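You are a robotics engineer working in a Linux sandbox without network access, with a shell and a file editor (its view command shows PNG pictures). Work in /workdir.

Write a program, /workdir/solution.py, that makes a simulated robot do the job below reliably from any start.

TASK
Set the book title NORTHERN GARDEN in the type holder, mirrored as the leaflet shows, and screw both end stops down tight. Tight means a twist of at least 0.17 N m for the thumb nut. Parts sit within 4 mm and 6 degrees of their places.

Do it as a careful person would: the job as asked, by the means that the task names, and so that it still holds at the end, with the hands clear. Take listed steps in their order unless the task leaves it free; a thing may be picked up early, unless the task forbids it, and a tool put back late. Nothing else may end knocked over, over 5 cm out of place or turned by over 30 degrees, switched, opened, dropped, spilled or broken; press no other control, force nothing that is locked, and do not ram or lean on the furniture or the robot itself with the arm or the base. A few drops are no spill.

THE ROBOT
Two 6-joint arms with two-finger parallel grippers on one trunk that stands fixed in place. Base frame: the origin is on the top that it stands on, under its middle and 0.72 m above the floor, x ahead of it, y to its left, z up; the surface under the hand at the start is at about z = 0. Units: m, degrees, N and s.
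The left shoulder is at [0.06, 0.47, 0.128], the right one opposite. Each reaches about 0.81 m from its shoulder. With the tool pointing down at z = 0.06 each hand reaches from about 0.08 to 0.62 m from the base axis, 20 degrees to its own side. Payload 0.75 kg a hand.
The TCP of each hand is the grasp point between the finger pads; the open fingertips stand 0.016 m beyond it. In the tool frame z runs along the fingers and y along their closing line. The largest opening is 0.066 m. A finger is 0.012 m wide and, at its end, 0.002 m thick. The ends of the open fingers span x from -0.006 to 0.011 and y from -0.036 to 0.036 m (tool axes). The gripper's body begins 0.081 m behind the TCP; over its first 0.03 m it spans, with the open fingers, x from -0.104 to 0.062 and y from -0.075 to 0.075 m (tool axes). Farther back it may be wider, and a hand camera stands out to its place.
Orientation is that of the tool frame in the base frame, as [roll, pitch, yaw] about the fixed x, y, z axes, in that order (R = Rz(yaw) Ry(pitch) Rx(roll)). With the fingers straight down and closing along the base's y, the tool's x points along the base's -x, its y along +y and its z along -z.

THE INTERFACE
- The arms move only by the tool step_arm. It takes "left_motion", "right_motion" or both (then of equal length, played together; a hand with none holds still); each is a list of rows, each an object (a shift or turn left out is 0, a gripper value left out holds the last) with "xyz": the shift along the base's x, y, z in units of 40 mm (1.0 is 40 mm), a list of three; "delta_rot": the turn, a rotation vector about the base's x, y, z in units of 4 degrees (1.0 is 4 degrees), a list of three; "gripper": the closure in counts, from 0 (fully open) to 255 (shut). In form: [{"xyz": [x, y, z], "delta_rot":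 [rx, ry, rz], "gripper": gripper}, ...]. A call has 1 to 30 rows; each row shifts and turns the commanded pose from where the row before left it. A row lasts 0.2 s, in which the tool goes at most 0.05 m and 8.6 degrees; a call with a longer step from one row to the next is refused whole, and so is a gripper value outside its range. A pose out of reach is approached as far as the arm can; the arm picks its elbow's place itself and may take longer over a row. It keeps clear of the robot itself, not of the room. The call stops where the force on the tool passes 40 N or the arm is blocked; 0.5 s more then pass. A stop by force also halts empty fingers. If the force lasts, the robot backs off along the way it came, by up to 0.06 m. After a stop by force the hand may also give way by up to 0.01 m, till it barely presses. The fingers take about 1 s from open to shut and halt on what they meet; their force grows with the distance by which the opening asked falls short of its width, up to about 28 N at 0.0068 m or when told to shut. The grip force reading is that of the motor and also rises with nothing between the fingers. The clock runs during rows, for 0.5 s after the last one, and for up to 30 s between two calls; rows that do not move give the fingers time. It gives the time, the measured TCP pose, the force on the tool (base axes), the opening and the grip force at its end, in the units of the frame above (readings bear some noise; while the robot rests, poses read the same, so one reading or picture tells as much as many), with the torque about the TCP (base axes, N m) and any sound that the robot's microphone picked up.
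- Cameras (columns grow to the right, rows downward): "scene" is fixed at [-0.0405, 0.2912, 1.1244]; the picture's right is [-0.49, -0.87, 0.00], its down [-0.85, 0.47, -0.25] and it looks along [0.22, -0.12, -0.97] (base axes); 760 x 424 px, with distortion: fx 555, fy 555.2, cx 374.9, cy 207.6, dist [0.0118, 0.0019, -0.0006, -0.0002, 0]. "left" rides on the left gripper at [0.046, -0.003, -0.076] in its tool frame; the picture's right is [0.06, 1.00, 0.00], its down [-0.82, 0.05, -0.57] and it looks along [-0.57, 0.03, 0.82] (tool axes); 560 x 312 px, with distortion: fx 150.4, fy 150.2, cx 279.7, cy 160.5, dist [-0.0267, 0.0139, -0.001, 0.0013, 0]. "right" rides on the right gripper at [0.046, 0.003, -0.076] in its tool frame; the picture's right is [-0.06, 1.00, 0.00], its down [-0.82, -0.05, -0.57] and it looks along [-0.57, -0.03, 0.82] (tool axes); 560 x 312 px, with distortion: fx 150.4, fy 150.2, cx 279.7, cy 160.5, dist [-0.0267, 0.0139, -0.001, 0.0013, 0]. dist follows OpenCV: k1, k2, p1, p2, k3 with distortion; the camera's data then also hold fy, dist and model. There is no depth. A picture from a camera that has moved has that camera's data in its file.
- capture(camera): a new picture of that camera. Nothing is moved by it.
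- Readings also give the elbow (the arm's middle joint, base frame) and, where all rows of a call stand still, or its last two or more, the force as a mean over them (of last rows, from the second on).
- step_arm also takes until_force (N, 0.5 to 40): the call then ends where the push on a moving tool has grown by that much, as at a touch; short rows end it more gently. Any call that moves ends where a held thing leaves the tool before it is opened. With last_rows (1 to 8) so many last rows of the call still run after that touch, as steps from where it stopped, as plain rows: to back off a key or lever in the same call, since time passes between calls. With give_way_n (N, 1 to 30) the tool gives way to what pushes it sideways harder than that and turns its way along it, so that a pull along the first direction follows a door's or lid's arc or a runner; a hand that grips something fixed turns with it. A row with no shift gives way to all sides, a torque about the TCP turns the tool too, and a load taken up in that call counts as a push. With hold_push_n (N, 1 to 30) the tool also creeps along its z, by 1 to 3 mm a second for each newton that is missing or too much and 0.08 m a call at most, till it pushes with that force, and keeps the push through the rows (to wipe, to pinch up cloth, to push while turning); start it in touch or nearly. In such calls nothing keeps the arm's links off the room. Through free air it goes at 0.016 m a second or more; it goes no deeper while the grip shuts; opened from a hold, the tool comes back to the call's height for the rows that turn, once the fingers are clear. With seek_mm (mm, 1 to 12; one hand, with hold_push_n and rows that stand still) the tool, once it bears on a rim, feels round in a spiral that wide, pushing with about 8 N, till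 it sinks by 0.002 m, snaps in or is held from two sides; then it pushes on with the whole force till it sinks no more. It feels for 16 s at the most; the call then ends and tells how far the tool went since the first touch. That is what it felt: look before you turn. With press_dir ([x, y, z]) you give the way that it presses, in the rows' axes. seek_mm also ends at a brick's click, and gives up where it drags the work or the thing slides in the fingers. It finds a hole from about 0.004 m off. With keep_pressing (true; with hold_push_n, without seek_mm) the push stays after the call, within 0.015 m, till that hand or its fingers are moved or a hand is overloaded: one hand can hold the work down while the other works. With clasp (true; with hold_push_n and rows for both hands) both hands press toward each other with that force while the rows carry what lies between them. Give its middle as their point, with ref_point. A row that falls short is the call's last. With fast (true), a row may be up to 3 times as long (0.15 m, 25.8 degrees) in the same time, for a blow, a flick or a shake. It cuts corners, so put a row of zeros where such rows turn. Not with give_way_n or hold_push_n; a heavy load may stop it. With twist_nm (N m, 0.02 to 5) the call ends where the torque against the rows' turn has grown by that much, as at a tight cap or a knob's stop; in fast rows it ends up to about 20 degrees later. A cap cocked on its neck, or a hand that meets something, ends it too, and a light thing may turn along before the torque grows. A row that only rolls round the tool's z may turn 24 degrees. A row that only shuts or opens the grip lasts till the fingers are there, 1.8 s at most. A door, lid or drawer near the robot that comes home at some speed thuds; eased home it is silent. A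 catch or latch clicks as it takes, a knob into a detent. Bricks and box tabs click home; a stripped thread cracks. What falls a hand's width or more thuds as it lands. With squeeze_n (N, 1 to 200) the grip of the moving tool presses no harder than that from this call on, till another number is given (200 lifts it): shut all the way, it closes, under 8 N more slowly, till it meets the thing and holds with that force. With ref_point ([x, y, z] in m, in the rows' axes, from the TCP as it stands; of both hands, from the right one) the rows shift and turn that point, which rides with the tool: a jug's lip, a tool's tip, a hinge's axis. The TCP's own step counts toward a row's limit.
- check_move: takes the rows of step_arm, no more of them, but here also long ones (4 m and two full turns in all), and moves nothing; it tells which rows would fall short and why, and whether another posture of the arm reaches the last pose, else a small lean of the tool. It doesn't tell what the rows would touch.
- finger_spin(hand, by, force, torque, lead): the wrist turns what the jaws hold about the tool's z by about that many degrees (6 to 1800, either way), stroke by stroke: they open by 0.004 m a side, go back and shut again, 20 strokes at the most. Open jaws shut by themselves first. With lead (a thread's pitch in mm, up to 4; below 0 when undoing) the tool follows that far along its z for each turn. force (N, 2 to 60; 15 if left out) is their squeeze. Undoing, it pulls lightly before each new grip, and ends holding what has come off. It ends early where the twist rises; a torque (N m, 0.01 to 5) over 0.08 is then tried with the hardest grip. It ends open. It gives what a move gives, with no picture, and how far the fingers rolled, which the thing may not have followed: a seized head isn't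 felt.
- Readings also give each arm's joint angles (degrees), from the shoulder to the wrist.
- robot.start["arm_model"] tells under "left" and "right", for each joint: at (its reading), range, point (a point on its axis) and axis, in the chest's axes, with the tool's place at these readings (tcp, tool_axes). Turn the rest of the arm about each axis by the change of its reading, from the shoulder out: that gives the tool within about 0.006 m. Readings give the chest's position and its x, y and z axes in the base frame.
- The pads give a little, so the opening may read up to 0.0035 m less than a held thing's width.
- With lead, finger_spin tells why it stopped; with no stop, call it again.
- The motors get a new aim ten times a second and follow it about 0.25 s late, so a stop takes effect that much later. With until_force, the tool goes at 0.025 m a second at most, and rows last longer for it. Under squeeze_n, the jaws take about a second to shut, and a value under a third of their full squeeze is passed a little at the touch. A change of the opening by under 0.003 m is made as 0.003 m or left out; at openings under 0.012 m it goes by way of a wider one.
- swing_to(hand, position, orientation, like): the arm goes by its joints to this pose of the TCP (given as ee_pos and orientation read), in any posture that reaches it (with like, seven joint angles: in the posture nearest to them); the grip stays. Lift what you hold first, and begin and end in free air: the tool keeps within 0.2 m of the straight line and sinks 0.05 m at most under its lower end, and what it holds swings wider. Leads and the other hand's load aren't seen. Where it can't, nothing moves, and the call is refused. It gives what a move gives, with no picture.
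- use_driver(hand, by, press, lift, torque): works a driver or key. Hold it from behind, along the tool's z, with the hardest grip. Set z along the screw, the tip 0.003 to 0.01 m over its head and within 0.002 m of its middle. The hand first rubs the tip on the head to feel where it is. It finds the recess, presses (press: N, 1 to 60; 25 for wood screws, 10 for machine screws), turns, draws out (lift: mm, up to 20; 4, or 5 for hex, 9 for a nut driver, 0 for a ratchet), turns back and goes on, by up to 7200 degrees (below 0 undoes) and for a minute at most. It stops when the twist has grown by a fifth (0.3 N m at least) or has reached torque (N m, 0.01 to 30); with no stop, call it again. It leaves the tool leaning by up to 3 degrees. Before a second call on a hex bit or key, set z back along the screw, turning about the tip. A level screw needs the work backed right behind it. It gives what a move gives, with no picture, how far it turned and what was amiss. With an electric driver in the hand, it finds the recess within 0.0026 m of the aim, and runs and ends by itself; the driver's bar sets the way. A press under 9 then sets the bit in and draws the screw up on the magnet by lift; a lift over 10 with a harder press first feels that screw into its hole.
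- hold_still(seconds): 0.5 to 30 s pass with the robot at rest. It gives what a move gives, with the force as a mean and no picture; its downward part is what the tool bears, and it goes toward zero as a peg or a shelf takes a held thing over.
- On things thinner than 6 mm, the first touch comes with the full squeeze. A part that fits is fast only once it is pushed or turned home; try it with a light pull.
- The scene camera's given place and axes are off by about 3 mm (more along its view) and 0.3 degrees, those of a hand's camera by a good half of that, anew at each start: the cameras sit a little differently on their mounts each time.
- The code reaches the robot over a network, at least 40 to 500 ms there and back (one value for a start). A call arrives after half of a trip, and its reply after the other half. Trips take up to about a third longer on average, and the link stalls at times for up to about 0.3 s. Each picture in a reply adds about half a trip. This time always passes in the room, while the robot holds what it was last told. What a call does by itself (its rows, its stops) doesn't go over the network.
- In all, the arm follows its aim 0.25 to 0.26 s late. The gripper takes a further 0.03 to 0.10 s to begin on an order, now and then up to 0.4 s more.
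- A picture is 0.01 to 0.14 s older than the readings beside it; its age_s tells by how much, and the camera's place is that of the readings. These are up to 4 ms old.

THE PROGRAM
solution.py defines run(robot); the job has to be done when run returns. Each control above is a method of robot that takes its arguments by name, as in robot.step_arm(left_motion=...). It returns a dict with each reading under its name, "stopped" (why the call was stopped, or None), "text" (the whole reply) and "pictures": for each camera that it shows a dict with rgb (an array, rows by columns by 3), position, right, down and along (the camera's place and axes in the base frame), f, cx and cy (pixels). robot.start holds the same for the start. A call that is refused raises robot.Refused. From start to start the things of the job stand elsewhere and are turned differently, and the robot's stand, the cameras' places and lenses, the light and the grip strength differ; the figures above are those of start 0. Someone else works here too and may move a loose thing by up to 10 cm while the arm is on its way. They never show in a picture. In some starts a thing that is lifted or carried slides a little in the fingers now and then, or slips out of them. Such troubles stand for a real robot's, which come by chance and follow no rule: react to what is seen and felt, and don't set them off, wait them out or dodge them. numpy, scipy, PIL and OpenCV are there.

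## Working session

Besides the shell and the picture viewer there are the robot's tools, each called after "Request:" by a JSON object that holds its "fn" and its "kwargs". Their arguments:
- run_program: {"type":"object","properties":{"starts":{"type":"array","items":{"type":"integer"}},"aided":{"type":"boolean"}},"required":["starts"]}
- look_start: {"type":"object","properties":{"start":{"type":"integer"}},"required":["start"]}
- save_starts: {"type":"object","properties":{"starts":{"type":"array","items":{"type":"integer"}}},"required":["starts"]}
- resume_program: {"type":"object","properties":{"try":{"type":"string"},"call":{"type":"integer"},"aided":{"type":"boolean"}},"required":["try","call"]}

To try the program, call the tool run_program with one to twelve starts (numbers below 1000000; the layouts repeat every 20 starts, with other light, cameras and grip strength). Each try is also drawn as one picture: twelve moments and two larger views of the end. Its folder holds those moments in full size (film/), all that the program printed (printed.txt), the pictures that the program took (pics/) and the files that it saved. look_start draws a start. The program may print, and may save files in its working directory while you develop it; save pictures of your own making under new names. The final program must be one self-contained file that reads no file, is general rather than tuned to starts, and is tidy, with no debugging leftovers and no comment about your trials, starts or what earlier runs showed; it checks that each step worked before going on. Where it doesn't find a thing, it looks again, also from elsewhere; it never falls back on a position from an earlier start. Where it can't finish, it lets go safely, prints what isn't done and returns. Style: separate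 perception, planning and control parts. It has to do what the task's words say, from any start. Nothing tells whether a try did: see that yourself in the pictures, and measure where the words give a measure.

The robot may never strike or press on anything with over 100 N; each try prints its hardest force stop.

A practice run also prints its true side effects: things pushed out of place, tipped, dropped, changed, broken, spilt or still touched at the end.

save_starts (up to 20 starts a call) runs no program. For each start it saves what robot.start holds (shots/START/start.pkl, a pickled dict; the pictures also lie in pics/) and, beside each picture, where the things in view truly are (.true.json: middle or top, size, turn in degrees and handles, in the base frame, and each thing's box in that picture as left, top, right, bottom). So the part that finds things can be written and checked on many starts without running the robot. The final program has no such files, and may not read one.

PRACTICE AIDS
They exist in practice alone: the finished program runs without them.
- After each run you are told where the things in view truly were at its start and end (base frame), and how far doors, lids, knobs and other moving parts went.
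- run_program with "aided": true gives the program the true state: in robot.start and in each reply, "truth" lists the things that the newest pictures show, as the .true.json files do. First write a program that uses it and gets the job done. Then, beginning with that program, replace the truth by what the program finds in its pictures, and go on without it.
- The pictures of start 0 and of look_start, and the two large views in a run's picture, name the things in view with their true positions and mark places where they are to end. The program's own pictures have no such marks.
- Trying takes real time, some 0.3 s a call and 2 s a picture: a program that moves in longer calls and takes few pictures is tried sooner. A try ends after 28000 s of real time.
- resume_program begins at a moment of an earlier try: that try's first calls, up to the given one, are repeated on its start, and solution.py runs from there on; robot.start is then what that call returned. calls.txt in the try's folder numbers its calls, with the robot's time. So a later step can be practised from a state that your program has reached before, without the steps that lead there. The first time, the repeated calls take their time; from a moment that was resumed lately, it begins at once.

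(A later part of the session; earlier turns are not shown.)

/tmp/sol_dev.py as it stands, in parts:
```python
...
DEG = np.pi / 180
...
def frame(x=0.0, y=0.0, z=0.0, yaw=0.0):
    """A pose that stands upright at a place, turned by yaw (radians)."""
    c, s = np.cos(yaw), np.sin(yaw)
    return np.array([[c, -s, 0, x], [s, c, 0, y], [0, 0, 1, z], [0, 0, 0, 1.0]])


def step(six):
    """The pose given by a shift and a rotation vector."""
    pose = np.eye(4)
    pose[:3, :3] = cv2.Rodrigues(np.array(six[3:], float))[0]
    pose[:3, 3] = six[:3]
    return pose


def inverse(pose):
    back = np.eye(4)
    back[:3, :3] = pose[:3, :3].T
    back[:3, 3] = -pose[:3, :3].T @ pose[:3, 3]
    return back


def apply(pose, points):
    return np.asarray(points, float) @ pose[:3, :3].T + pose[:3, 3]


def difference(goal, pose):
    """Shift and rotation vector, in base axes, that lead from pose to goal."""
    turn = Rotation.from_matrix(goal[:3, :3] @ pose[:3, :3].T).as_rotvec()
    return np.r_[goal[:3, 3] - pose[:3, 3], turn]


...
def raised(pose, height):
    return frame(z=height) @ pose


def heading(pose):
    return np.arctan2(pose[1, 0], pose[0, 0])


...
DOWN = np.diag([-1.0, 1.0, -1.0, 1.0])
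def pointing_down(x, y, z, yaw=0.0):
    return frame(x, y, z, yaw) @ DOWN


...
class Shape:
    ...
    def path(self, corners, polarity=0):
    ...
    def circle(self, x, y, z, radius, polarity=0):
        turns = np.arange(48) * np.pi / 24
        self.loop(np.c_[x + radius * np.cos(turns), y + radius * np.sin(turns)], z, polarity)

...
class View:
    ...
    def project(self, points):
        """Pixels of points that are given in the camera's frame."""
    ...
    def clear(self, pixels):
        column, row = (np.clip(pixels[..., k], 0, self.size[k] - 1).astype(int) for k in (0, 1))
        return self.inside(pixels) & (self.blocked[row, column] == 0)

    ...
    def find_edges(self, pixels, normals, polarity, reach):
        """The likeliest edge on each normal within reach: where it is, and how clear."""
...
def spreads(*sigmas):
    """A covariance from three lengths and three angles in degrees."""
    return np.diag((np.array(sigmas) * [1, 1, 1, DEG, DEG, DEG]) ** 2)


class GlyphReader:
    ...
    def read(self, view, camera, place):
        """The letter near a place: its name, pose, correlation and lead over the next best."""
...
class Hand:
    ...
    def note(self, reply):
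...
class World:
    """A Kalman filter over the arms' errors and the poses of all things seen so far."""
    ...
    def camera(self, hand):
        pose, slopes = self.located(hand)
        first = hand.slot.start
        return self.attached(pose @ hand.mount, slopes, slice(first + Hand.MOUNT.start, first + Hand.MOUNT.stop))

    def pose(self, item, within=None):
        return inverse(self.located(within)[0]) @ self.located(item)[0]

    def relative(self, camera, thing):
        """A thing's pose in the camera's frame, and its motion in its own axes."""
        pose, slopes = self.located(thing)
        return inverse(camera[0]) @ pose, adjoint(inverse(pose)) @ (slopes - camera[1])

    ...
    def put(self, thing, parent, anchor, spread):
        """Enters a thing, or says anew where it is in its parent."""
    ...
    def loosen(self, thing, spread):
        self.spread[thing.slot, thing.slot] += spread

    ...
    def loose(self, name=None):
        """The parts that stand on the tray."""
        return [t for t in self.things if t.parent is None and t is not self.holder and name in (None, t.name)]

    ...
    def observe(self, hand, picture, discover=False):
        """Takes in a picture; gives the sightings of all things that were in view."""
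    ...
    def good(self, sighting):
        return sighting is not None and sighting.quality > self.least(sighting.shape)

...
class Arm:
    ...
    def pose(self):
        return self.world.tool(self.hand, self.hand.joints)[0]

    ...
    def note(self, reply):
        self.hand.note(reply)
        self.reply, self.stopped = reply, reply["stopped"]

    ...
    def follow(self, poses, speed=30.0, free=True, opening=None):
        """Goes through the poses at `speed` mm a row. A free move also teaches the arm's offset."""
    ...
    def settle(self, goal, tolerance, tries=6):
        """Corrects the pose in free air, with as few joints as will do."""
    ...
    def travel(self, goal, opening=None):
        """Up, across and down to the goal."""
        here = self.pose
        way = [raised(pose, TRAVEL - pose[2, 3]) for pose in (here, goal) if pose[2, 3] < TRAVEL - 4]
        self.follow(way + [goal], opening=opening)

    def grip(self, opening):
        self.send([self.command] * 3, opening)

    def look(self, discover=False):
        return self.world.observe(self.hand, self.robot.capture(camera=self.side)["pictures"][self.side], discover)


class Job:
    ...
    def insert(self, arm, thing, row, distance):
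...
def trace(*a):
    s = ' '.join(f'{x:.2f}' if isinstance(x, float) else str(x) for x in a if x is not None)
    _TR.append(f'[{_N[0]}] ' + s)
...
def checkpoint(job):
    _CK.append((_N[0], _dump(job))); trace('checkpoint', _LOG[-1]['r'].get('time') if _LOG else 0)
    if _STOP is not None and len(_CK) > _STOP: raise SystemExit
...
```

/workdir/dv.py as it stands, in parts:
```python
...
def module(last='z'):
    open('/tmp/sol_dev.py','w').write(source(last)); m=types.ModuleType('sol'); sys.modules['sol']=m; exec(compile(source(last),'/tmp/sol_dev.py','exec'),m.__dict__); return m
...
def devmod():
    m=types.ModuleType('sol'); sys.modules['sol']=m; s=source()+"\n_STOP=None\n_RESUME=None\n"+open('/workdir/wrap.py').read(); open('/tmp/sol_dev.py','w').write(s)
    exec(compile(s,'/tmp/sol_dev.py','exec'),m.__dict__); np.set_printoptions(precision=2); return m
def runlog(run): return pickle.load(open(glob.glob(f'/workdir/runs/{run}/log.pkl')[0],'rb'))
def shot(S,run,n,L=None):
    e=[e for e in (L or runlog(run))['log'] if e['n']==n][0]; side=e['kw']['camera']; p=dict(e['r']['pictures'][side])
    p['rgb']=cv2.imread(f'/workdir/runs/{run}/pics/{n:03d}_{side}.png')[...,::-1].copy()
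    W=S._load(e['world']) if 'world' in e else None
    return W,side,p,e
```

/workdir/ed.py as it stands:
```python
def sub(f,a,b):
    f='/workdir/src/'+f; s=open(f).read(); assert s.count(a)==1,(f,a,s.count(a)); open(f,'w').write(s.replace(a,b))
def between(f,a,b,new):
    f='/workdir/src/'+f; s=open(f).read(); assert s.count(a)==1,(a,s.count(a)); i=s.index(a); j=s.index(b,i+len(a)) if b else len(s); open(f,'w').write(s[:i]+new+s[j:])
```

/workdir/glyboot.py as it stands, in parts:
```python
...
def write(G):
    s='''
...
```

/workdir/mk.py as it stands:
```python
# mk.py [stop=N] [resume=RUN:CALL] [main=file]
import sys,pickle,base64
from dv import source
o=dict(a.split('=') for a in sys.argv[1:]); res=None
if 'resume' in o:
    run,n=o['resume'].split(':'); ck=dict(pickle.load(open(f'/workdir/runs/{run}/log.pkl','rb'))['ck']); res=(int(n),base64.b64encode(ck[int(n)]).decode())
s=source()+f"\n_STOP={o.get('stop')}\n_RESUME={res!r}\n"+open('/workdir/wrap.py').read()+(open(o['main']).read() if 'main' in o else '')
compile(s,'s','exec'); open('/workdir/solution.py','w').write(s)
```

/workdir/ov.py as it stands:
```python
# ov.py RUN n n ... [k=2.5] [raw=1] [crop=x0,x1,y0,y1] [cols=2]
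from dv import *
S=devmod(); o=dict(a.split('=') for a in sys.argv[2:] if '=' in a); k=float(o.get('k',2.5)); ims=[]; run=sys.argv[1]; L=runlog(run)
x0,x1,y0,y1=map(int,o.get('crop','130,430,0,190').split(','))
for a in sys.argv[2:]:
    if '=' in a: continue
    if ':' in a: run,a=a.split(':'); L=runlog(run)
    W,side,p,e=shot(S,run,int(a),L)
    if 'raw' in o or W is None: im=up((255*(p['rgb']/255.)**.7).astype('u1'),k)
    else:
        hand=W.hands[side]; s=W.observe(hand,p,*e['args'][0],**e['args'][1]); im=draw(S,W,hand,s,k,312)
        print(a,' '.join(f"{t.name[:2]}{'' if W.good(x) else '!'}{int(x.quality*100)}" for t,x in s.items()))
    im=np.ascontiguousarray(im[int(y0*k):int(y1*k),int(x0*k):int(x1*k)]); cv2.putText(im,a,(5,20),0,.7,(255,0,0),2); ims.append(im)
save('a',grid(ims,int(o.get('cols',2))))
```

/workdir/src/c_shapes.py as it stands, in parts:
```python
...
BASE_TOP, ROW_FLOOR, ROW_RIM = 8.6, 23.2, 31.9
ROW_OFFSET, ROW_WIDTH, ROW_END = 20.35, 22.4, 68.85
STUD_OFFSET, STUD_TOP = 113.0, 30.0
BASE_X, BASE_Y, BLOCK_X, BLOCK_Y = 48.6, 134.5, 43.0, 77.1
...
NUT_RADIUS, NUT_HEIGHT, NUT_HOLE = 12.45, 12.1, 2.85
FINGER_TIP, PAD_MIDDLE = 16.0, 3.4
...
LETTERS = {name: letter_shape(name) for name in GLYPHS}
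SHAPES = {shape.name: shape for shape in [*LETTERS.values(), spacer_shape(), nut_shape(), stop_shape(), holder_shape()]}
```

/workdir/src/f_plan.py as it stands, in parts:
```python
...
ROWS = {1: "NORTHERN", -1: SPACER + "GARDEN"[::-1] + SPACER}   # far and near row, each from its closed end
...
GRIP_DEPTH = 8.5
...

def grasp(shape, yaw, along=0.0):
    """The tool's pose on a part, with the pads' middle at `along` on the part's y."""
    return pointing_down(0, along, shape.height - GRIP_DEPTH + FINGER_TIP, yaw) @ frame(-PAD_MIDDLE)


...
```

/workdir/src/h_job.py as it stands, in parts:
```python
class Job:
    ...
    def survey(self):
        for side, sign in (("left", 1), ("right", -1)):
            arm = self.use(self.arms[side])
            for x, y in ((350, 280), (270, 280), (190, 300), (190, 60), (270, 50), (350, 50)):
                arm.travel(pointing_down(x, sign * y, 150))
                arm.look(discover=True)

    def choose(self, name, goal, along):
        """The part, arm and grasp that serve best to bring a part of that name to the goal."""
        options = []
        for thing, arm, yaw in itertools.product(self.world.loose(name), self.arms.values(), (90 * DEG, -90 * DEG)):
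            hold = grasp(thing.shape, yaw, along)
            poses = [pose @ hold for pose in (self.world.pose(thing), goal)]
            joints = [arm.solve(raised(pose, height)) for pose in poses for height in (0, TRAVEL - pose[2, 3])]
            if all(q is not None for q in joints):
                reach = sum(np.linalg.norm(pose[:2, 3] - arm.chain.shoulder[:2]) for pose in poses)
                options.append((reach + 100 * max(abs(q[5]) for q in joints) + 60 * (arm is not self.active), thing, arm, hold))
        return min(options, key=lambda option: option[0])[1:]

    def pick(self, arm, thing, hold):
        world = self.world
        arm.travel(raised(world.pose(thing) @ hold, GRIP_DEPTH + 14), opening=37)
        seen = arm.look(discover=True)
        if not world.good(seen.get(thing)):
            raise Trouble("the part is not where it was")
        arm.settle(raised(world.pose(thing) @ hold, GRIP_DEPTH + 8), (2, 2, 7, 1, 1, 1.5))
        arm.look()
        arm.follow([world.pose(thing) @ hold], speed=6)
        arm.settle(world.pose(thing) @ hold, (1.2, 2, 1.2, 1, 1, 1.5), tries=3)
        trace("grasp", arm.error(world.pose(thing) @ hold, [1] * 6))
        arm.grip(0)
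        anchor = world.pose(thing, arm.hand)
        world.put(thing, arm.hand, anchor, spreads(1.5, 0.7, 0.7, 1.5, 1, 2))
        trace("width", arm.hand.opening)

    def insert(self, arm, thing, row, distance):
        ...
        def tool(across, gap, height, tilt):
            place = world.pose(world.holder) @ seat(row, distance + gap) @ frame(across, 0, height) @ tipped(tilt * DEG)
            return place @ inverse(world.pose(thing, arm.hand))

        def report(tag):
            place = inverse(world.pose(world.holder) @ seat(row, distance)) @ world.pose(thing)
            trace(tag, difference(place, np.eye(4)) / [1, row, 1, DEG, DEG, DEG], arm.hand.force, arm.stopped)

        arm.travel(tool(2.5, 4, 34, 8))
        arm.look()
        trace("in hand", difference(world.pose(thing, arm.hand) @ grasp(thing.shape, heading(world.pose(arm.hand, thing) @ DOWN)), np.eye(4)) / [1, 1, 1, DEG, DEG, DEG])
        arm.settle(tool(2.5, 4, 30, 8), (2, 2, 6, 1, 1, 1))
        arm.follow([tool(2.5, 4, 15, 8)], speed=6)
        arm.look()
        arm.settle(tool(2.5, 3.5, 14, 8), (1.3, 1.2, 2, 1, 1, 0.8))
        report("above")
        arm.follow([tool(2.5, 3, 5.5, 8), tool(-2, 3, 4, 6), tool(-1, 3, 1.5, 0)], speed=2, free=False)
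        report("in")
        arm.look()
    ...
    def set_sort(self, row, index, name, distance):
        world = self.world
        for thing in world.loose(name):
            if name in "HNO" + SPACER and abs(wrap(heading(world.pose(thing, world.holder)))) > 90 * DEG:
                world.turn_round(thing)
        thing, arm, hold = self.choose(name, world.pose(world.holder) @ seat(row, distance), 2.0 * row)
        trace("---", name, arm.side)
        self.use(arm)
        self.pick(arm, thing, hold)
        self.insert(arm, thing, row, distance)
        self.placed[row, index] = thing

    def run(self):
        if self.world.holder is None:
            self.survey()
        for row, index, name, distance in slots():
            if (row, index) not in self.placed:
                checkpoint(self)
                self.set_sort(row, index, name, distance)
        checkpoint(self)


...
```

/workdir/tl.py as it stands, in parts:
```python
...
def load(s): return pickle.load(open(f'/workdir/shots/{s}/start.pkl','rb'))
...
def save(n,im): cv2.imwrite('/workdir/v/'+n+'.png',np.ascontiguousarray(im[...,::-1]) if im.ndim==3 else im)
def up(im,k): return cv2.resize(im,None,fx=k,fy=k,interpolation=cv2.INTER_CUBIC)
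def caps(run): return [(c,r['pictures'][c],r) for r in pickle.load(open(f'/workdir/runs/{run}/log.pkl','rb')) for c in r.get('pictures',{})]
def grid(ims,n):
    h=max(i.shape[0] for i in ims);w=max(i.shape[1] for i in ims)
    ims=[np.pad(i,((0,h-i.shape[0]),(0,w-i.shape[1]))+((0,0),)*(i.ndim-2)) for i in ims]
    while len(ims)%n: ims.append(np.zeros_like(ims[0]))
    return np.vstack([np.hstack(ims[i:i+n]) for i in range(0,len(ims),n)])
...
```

View /workdir/v/a.png

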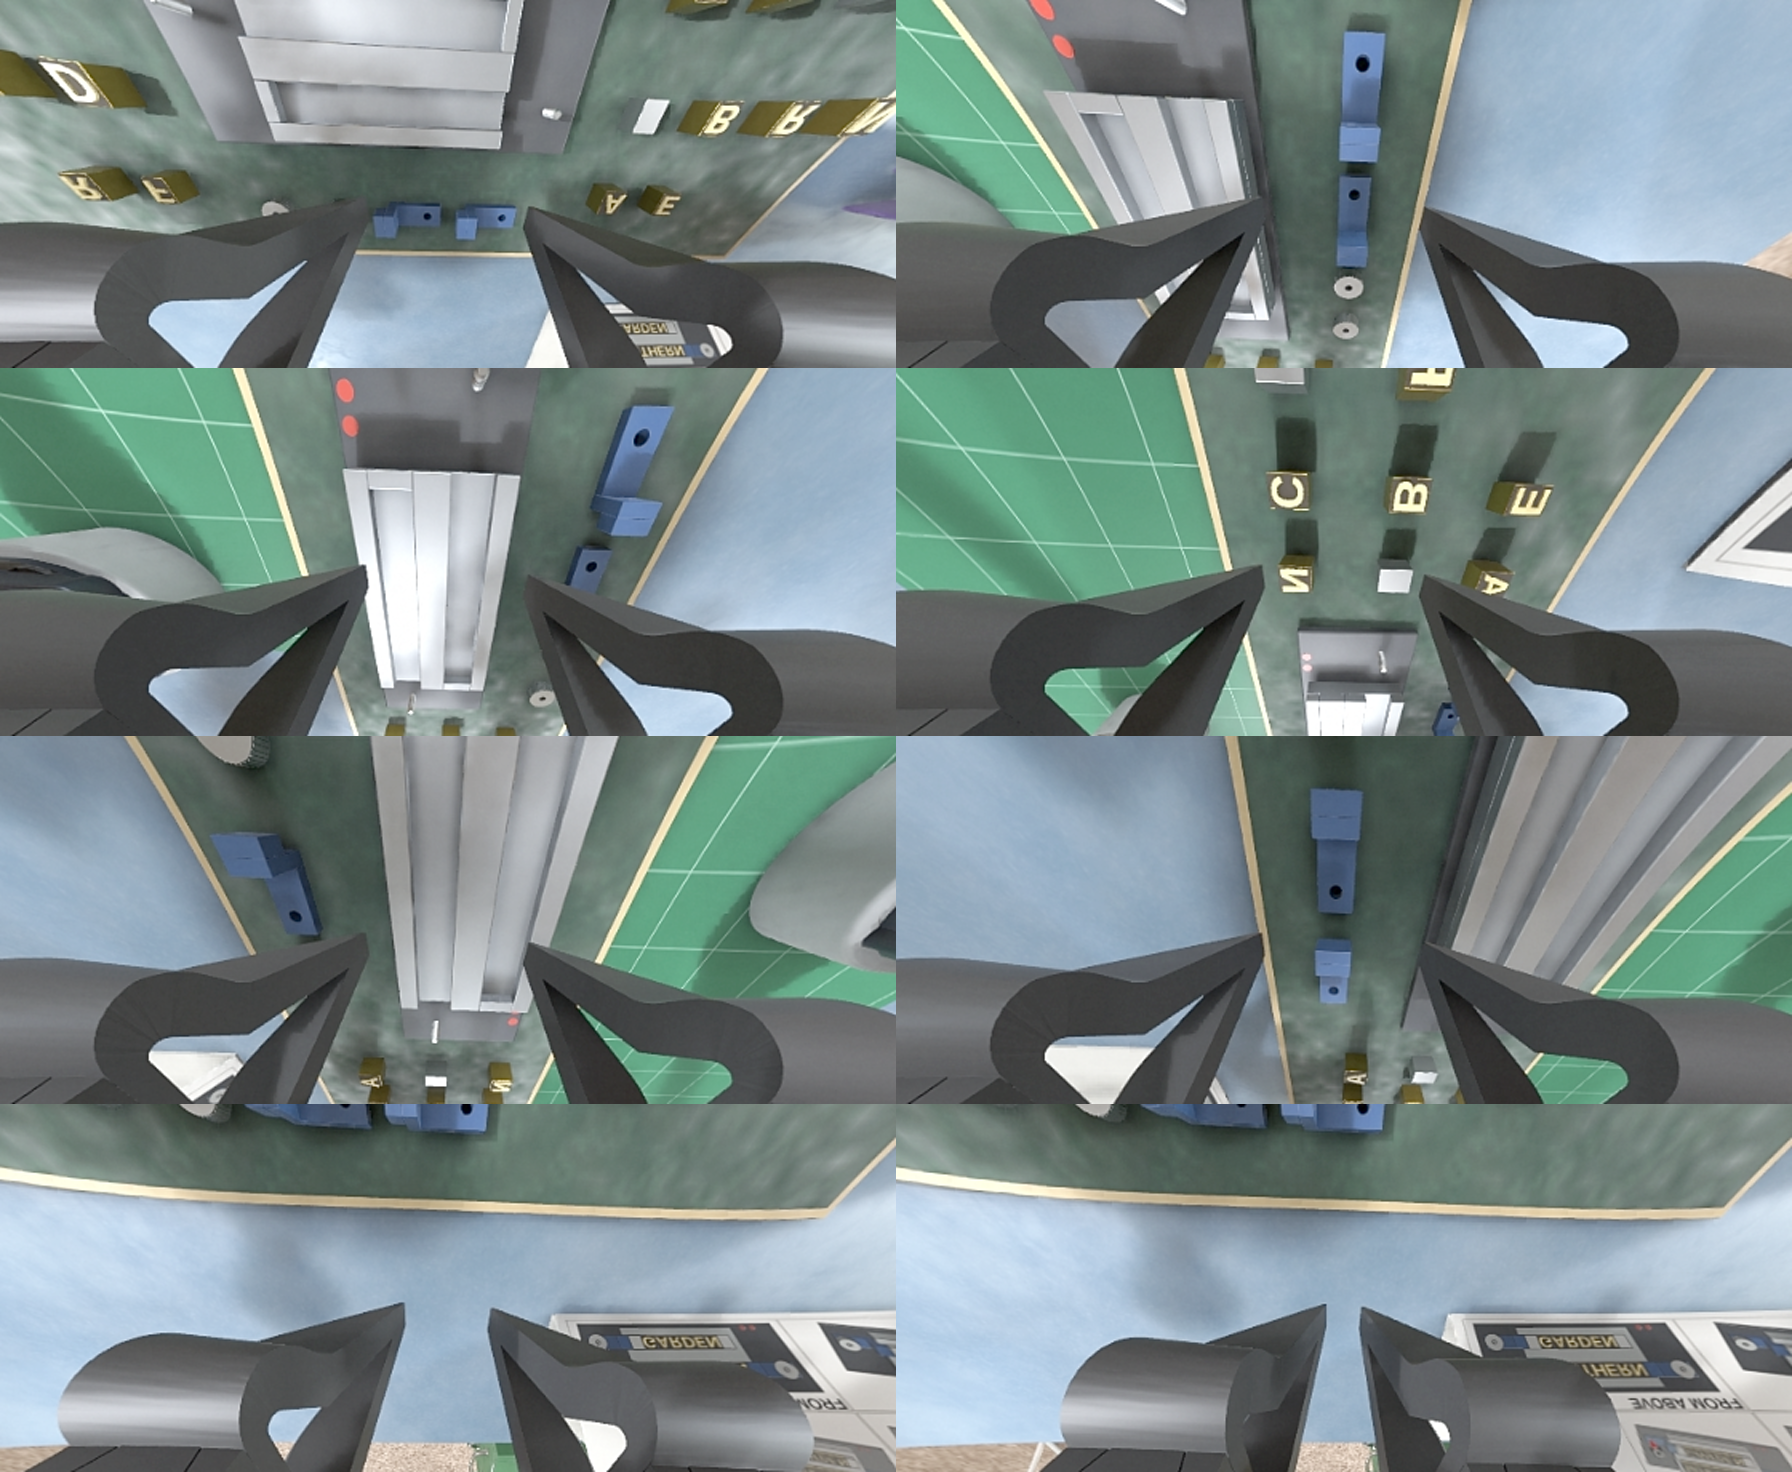

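```bash
cd /workdir && python - <<'E'
s=open('dv.py').read()
s=s.replace("""    p['rgb']=cv2.imread(f'/workdir/runs/{run}/pics/{n:03d}_{side}.png')[...,::-1].copy()
""","""    later=sum(x['name']=='capture' and x['n']>=n for x in (L or runlog(run))['log'])
    f=sorted(glob.glob(f'/workdir/runs/{run}/pics/*.png'),key=lambda f:int(f.split('/')[-1].split('_')[0]))[-later]; assert side in f
    p['rgb']=cv2.imread(f)[...,::-1].copy()
""")
open('dv.py','w').write(s)
E
rm v/a.png; python ov.py 012_start1 30 35 38 43 82 86 k=2.5 cols=2
```

```text
30 N90 P86 E95 H83 fi97 fi92
35 ho86 nu98 nu93 N89
38 ho89 nu90 nu91 N88
43 ho81 nu81 nu83 N89
82 ho76 R86 st86 N93 O92
86 ho80 R93 st88 N94 D95 O95 fi75 fi97
```

View /workdir/v/a.png

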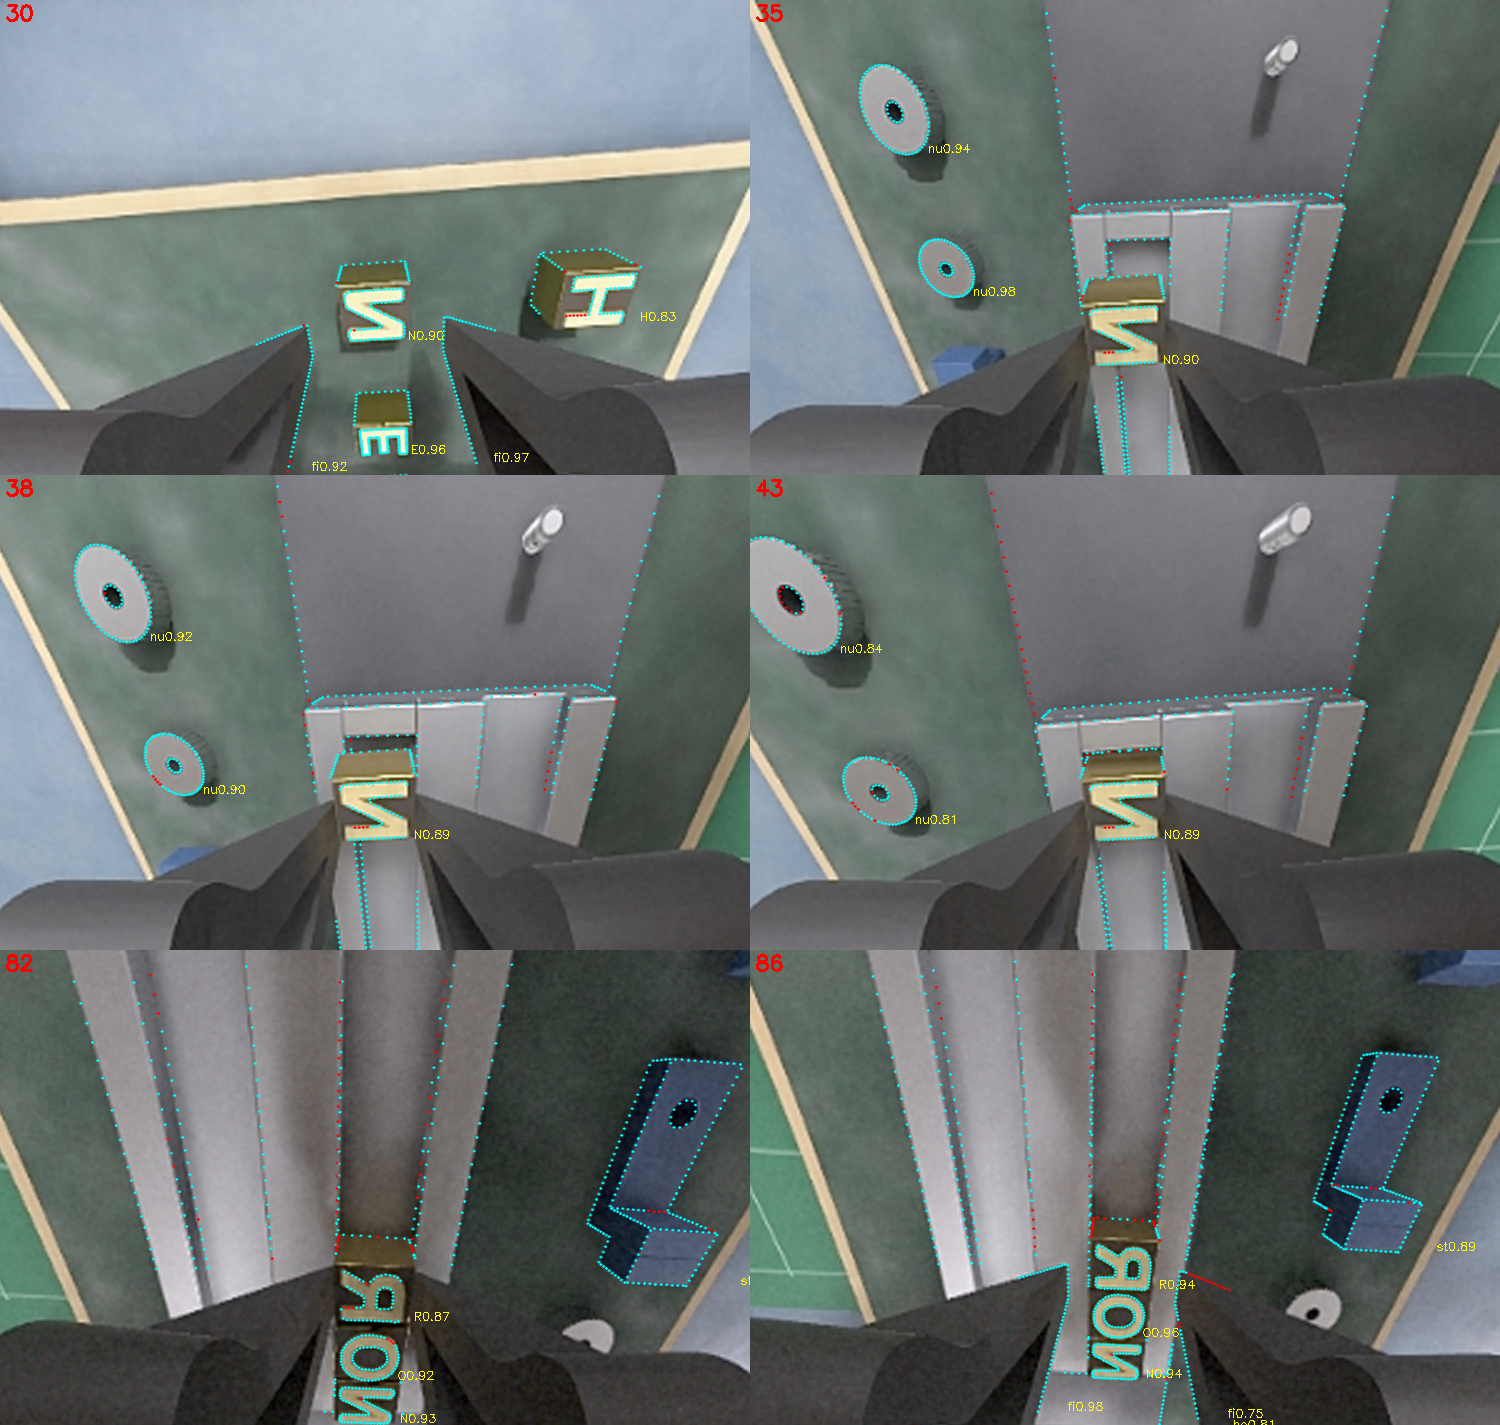

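```bash
cd /workdir && cat > /tmp/stud.py <<'E'
import sys; sys.path.insert(0,'/workdir')
from dv import *
from scipy.optimize import least_squares
S=devmod(); obs=[]
for run in ['012_start1','012_start2']:
    L=runlog(run)
    for e in L['log']:
        if e['name']=='capture' and e['n']>26:
            W,side,p,e=shot(S,run,e['n'],L); h=W.hands[side]; s=W.observe(h,p)
            if W.good(s.get(W.holder)): obs.append((W.view,W.relative(W.camera(h),W.holder)[0]))
for run in ['011_start2','007_start1']:
    st=load(int(run.split('start')[1])); W=S.World(st)
    for k,(h,p,r) in enumerate(caps(run)):
        hand=W.hands[h]; hand.note(r['state']); s=W.observe(hand,p,discover=True)
        if W.good(s.get(W.holder)) and s[W.holder].share>.25: obs.append((W.view,W.relative(W.camera(hand),W.holder)[0]))
ims=[]
for row in (1,-1):
    x=np.array([row*20.35,row*113,30,3.]); t=np.arange(24)*np.pi/12
    pts=lambda x:np.c_[x[0]+x[3]*np.cos(t),x[1]+x[3]*np.sin(t),x[2]+0*t]
    use=[(v,r) for v,r in obs if v.clear(v.project(S.apply(r,pts(x)))).all() and np.linalg.norm(S.apply(r,x[:3]))<230 and S.apply(r,x[:3])[2]>30]
    for it in range(5):
        F=[]
        for v,r in use:
            px=v.project(S.apply(r,pts(x))); tg=np.roll(px,-1,0)-np.roll(px,1,0); tg/=np.linalg.norm(tg,axis=1)[:,None]; n=tg[:,::-1]*[-1,1]
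            eye=S.inverse(r)[:3,3]-x[:3]; far=(np.c_[np.cos(t),np.sin(t)]@eye[:2]<0.2*np.hypot(*eye[:2]))
            f,c=v.find_edges(px,n,np.ones(24,int),3 if it<2 else 1.5); F.append((f,n,c*far))
        def res(x):
            o=[np.sum((v.project(S.apply(r,pts(x)))-f)*n,1)*c for (v,r),(f,n,c) in zip(use,F)]; return np.concatenate(o)
        o=least_squares(res,x,loss='soft_l1',f_scale=.3); x=o.x
    print(row,len(use),x,o.fun.std())
    for v,r in use[:12]:
        c=v.project(S.apply(r,x[:3]-[0,0,9])).astype(int); k=5; im=up(np.pad((255*(v.rgb/255.)**.7).astype('u1'),((22,22),(22,22),(0,0)))[c[1]:c[1]+44,c[0]:c[0]+44],k)
        for z in (x[2],8.6):
            for u in v.project(S.apply(r,pts([x[0],x[1],z,x[3]])))[::2]: cv2.circle(im,tuple(int(round(a)) for a in (u-c+22.5)*k-.5),1,(255,0,0),-1)
        ims.append(im)
save('a',grid(ims,6))
E
python /tmp/stud.py
```

```text
1 6 [ 20.53 113.19  28.9    2.14] 0.14559791251671977
-1 18 [ -20.58 -112.89   29.68    1.98] 0.2179404839438093
```

View /workdir/v/a.png

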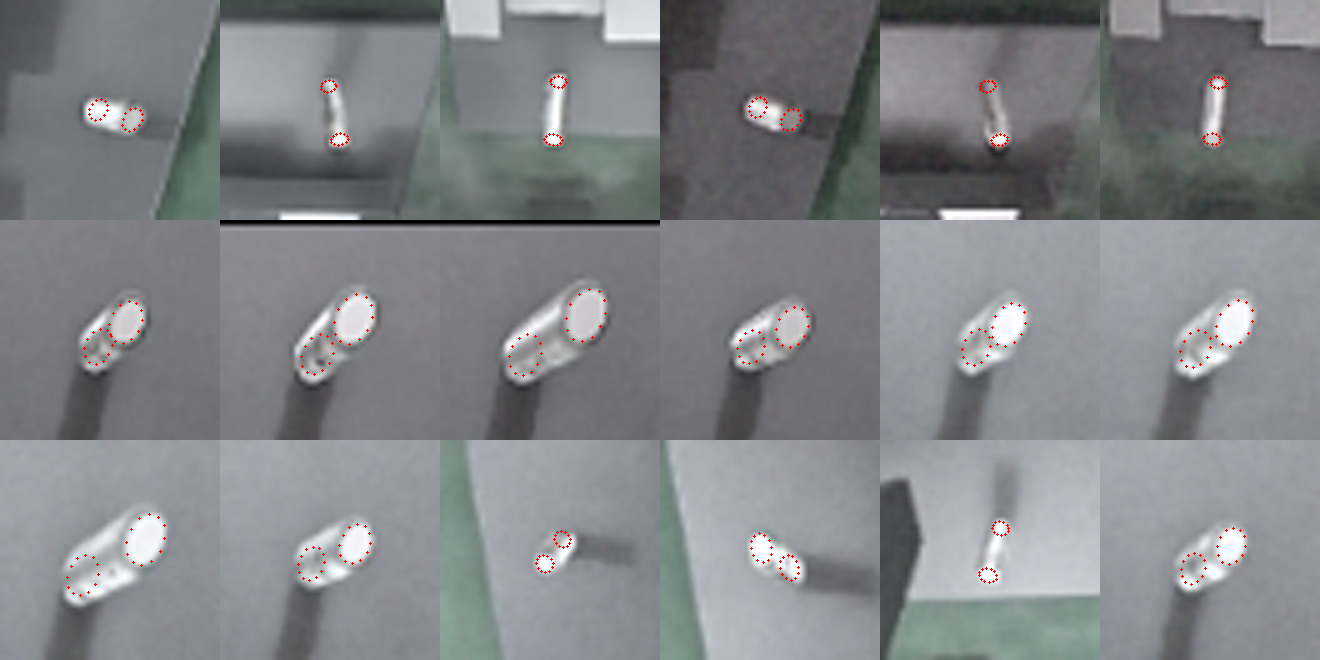

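```bash
cd /workdir && python - <<'E'
from ed import *
sub('c_shapes.py',"STUD_OFFSET, STUD_TOP = 113.0, 30.0","STUD_OFFSET, STUD_TOP = 113.0, 29.5")
sub('c_shapes.py',"ROW_OFFSET, ROW_WIDTH, ROW_END = 20.35, 22.4, 68.85","ROW_OFFSET, ROW_WIDTH, ROW_END = 20.4, 22.3, 68.85")
between('f_plan.py',"def grasp(",None,'''def stud(row, height):
    """A pose on a row's stud, turned as its end stop must be."""
    return frame(row * ROW_OFFSET, row * STUD_OFFSET, height, 0 if row > 0 else np.pi)


def grasp(shape, yaw, row):
    """The tool's pose on a part that is meant for a row."""
    if shape.name == "nut":
        return pointing_down(0, 0, NUT_HEIGHT - 8 + FINGER_TIP, yaw)
    along, tips = (-14.0, 2.0) if shape.name == "stop" else (2.0 * row, shape.height - GRIP_DEPTH)
    return pointing_down(0, along, tips + FINGER_TIP, yaw) @ frame(-PAD_MIDDLE)


def tipped(about_x, about_y):
    return step([0, 0, 0, about_x * DEG, about_y * DEG, 0])
''')
sub('h_job.py',"def choose(self, name, goal, along):","def choose(self, name, goal, row):")
sub('h_job.py',"grasp(thing.shape, yaw, along)","grasp(thing.shape, yaw, row)")
sub('h_job.py',"2.0 * row)\n","row)\n")
sub('h_job.py',"tipped(tilt * DEG)","tipped(0, -tilt)")
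sub('h_job.py',"heading(world.pose(arm.hand, thing) @ DOWN))","heading(world.pose(arm.hand, thing) @ DOWN), row)")
sub('h_job.py',"opening=37)","opening=42 if thing.name == 'nut' else 37)")
sub('h_job.py',"        arm.travel(raised(world.pose(thing) @ hold, GRIP_DEPTH + 14),","        depth = thing.shape.height + FINGER_TIP - hold[2, 3]\n        arm.travel(raised(world.pose(thing) @ hold, depth + 14),")
sub('h_job.py',"GRIP_DEPTH + 8)","depth + 8)")
sub('h_job.py',"    def run(self):\n",'''    def fit_stop(self, row):
        world = self.world
        thing, arm, hold = self.choose("stop", world.pose(world.holder) @ stud(row, BASE_TOP), row)
        trace("--- stop", arm.side)
        self.use(arm)
        self.pick(arm, thing, hold)

        def tool(back, height, tilt):
            place = world.pose(world.holder) @ stud(row, BASE_TOP) @ frame(0, back, height) @ tipped(-tilt, 0)
            return place @ inverse(world.pose(thing, arm.hand))

        def report(tag):
            place = inverse(world.pose(world.holder) @ stud(row, BASE_TOP)) @ world.pose(thing)
            trace(tag, difference(place, np.eye(4)) / [1, 1, 1, DEG, DEG, DEG], arm.hand.force, arm.stopped)

        top = STUD_TOP - BASE_TOP
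        arm.travel(tool(0, top + 20, 4))
        arm.look()
        arm.settle(tool(0, top + 16, 4), (2, 2, 6, 1, 1, 1))
        arm.follow([tool(0, top + 5, 4)], speed=6)
        arm.look()
        arm.settle(tool(0, top + 3, 4), (0.6, 0.5, 1.5, 1, 1, 0.5))
        report("above")
        arm.follow([tool(0, top - 5, 4)], speed=2, free=False)
        report("on")
        arm.look()
        report("seen")
        arm.follow([tool(1, top - 8, 3), tool(1, 3, 1)], speed=2, free=False)
        report("in")
        arm.look()
        report("seen")
        arm.follow([tool(0, 1, 0), tool(-0.5, -2, 0)], speed=2, free=False)
        report("home")
        arm.grip(30)
        report("open")
        world.loosen(world.holder, spreads(0.7, 0.7, 0, 0, 0, 0.4))
        world.put(thing, world.holder, stud(row, BASE_TOP), spreads(0.6, 0.6, 0.3, 0, 0, 1.5))
        arm.follow([raised(arm.pose, 35)], speed=8)
        seen = arm.look()
        report("left")
        trace("quality", seen[thing].quality if thing in seen else None, world.pose(world.holder)[:2, 3], heading(world.pose(world.holder)) / DEG)
        self.placed[row, "stop"] = thing

    def start_nut(self, row):
        world = self.world
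        for nut in world.loose("nut"):
            nut.anchor = nut.anchor @ frame(yaw=-heading(nut.anchor)) @ np.eye(4)
            world.put(nut, None, frame(*world.pose(nut)[:3, 3]), spreads(1, 1, 0, 0, 0, 0))
        thing, arm, hold = self.choose("nut", world.pose(world.holder) @ frame(*stud(row, STUD_TOP)[:3, 3]), row)
        trace("--- nut", arm.side)
        self.use(arm)
        self.pick(arm, thing, hold)

        def tool(height):
            return world.pose(world.holder) @ frame(*stud(row, STUD_TOP + height)[:3, 3]) @ inverse(world.pose(thing, arm.hand))

        def report(tag):
            place = inverse(world.pose(world.holder) @ frame(*stud(row, STUD_TOP)[:3, 3])) @ world.pose(thing)
            trace(tag, difference(place, np.eye(4)) / [1, 1, 1, DEG, DEG, DEG], arm.hand.force, arm.stopped)

        arm.travel(tool(22))
        arm.look()
        arm.settle(tool(16), (2, 2, 6, 1, 1, 3))
        arm.follow([tool(5)], speed=6)
        arm.look()
        arm.settle(tool(2.5), (0.4, 0.4, 1.2, 1, 1, 3))
        report("above")
        trace("in hand", world.pose(thing, arm.hand)[:3, 3])
        arm.follow([tool(-3)], speed=1, free=False)
        report("on")
        arm.look()
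        report("seen")
        self.placed[row, "nut"] = thing
        return arm, thing, tool, report

    def run(self):
''')
E
cat > m1.py <<'E'
def _main(job,robot):
    job.survey(); checkpoint(job)
    for row in (1,-1): job.fit_stop(row); checkpoint(job)
    arm,thing,tool,report=job.start_nut(-1); checkpoint(job)
    arm.follow([tool(-7)], speed=1, free=False); report('deeper'); arm.look(); report('seen'); checkpoint(job)
E
python mk.py main=m1.py; python - <<'E'
import sys; sys.path.insert(0,'/workdir')
from dv import *
S=module('h'); print({k:v.width for k,v in S.LETTERS.items()},[sum(S.SHAPES[n].width for n in r) for r in S.ROWS.values()])
E
```

```text
{'A': 18.6, 'B': 16.8, 'C': 17.7, 'D': 17.6, 'E': 14.8, 'F': 14.6, 'G': 18.3, 'H': 17.4, 'N': 18.1, 'O': 19.3, 'P': 15.8, 'R': 17.1, 'T': 16.2} [138.1, 137.10000000000002]
```

Request:
{"fn": "run_program", "kwargs": {"starts": [1,2,3], "aided": true}}

```text
start 1: the program ran to its end; ended at 185 s after 93 calls; force stops 0; side effects: type nut1 is still touched; picture: runs/013_start1/film.png
truly, at the start (base frame, m): type holder middle [0.22, 0.015, 0.024], turned -90.0 degrees; brass letter middle [0.175, 0.2, 0.02], turned -90.0 degrees; brass letter middle [0.175, -0.22, 0.02], turned -90.0 degrees; brass letter middle [0.175, 0.35, 0.02], turned -90.0 degrees; brass letter middle [0.175, -0.17, 0.02], turned -90.0 degrees; brass letter middle [0.175, -0.32, 0.02], turned -90.0 degrees; brass letter middle [0.305, 0.25, 0.02], turned -90.0 degrees; brass letter middle [0.24, 0.3, 0.02], turned -90.0 degrees; brass letter middle [0.24, 0.35, 0.02], turned -90.0 degrees; blank spacer middle [0.24, 0.2, 0.018], turned -90.0 degrees; brass letter middle [0.175, -0.27, 0.02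], turned -90.0 degrees; brass letter middle [0.305, 0.2, 0.02], turned -90.0 degrees; brass letter middle [0.305, -0.22, 0.02], turned -90.0 degrees; brass letter middle [0.24, -0.17, 0.02], turned -90.0 degrees; brass letter middle [0.24, -0.27, 0.02], turned -90.0 degrees; brass letter middle [0.24, -0.32, 0.02], turned -90.0 degrees
truly, at the end (base frame, m): type holder middle [0.22, 0.015, 0.024], turned -90.0 degrees; brass letter middle [0.175, 0.2, 0.02], turned -90.0 degrees; brass letter middle [0.175, -0.22, 0.02], turned -90.0 degrees; brass letter middle [0.175, 0.35, 0.02], turned -90.0 degrees; brass letter middle [0.175, -0.17, 0.02], turned -90.0 degrees; brass letter middle [0.175, -0.32, 0.02], turned -90.0 degrees; brass letter middle [0.305, 0.25, 0.02], turned -90.0 degrees; brass letter middle [0.24, 0.3, 0.02], turned -90.0 degrees; brass letter middle [0.24, 0.35, 0.02], turned -90.0 degrees; blank spacer middle [0.24, 0.2, 0.018], turned -90.0 degrees; brass letter middle [0.175, -0.27, 0.02], turned -90.0 degrees; brass letter middle [0.305, 0.2, 0.02], turned -90.0 degrees; brass letter middle [0.305, -0.22, 0.02], turned -90.0 degrees; brass letter middle [0.24, -0.17, 0.02], turned -90.0 degrees; brass letter middle [0.24, -0.27, 0.02], turned -90.0 degrees; brass letter middle [0.24, -0.32, 0.02], turned -90.0 degrees

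start 2: the program ran to its end; ended at 154 s after 88 calls; force stops 0; side effects: type nut1 is still touched; picture: runs/013_start2/film.png
truly, at the start (base frame, m): type holder middle [0.22, 0.015, 0.024], turned -90.0 degrees; brass letter middle [0.175, 0.2, 0.02], turned -90.0 degrees; brass letter middle [0.175, -0.22, 0.02], turned -90.0 degrees; brass letter middle [0.175, 0.35, 0.02], turned -90.0 degrees; brass letter middle [0.175, -0.17, 0.02], turned -90.0 degrees; brass letter middle [0.175, -0.32, 0.02], turned -90.0 degrees; brass letter middle [0.305, 0.25, 0.02], turned -90.0 degrees; brass letter middle [0.24, 0.3, 0.02], turned -90.0 degrees; brass letter middle [0.24, 0.35, 0.02], turned -90.0 degrees; blank spacer middle [0.24, 0.2, 0.018], turned -90.0 degrees; brass letter middle [0.175, -0.27, 0.02], turned -90.0 degrees; brass letter middle [0.305, 0.2, 0.02], turned -90.0 degrees; brass letter middle [0.305, -0.22, 0.02], turned -90.0 degrees; brass letter middle [0.24, -0.17, 0.02], turned -90.0 degrees; brass letter middle [0.24, -0.27, 0.02], turned -90.0 degrees; brass letter middle [0.24, -0.32, 0.02], turned -90.0 degrees
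truly, at the end (base frame, m): type holder middle [0.22, 0.015, 0.024], turned -90.0 degrees; brass letter middle [0.175, 0.2, 0.02], turned -90.0 degrees; brass letter middle [0.175, -0.22, 0.02], turned -90.0 degrees; brass letter middle [0.175, 0.35, 0.02], turned -90.0 degrees; brass letter middle [0.175, -0.17, 0.02], turned -90.0 degrees; brass letter middle [0.175, -0.32, 0.02], turned -90.0 degrees; brass letter middle [0.305, 0.25, 0.02], turned -90.0 degrees; brass letter middle [0.24, 0.3, 0.02], turned -90.0 degrees; brass letter middle [0.24, 0.35, 0.02], turned -90.0 degrees; blank spacer middle [0.24, 0.2, 0.018], turned -90.0 degrees; brass letter middle [0.175, -0.27, 0.02], turned -90.0 degrees; brass letter middle [0.305, 0.2, 0.02], turned -90.0 degrees; brass letter middle [0.305, -0.22, 0.02], turned -90.0 degrees; brass letter middle [0.24, -0.17, 0.02], turned -90.0 degrees; brass letter middle [0.24, -0.27, 0.02], turned -90.0 degrees; brass letter middle [0.24, -0.32, 0.02], turned -90.0 degrees

start 3: the program ran to its end; ended at 169 s after 91 calls; force stops 0; side effects: type nut1 is still touched; picture: runs/013_start3/film.png
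truly, at the start (base frame, m): type holder middle [0.22, 0.015, 0.024], turned -90.0 degrees; brass letter middle [0.175, 0.2, 0.02], turned -90.0 degrees; brass letter middle [0.175, -0.22, 0.02], turned -90.0 degrees; brass letter middle [0.175, 0.35, 0.02], turned -90.0 degrees; brass letter middle [0.175, -0.17, 0.02], turned -90.0 degrees; brass letter middle [0.175, -0.32, 0.02], turned -90.0 degrees; brass letter middle [0.305, 0.25, 0.02], turned -90.0 degrees; brass letter middle [0.24, 0.3, 0.02], turned -90.0 degrees; brass letter middle [0.24, 0.35, 0.02], turned -90.0 degrees; blank spacer middle [0.24, 0.2, 0.018], turned -90.0 degrees; brass letter middle [0.175, -0.27, 0.02], turned -90.0 degrees; brass letter middle [0.305, 0.2, 0.02], turned -90.0 degrees; brass letter middle [0.305, -0.22, 0.02], turned -90.0 degrees; brass letter middle [0.24, -0.17, 0.02], turned -90.0 degrees; brass letter middle [0.24, -0.27, 0.02], turned -90.0 degrees; brass letter middle [0.24, -0.32, 0.02], turned -90.0 degrees
truly, at the end (base frame, m): type holder middle [0.22, 0.015, 0.024], turned -90.0 degrees; brass letter middle [0.175, 0.2, 0.02], turned -90.0 degrees; brass letter middle [0.175, -0.22, 0.02], turned -90.0 degrees; brass letter middle [0.175, 0.35, 0.02], turned -90.0 degrees; brass letter middle [0.175, -0.17, 0.02], turned -90.0 degrees; brass letter middle [0.175, -0.32, 0.02], turned -90.0 degrees; brass letter middle [0.305, 0.25, 0.02], turned -90.0 degrees; brass letter middle [0.24, 0.3, 0.02], turned -90.0 degrees; brass letter middle [0.24, 0.35, 0.02], turned -90.0 degrees; blank spacer middle [0.24, 0.2, 0.018], turned -90.0 degrees; brass letter middle [0.175, -0.27, 0.02], turned -90.0 degrees; brass letter middle [0.305, 0.2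, 0.02], turned -90.0 degrees; brass letter middle [0.305, -0.22, 0.02], turned -90.0 degrees; brass letter middle [0.24, -0.17, 0.02], turned -90.0 degrees; brass letter middle [0.24, -0.27, 0.02], turned -90.0 degrees; brass letter middle [0.24, -0.32, 0.02], turned -90.0 degrees
```

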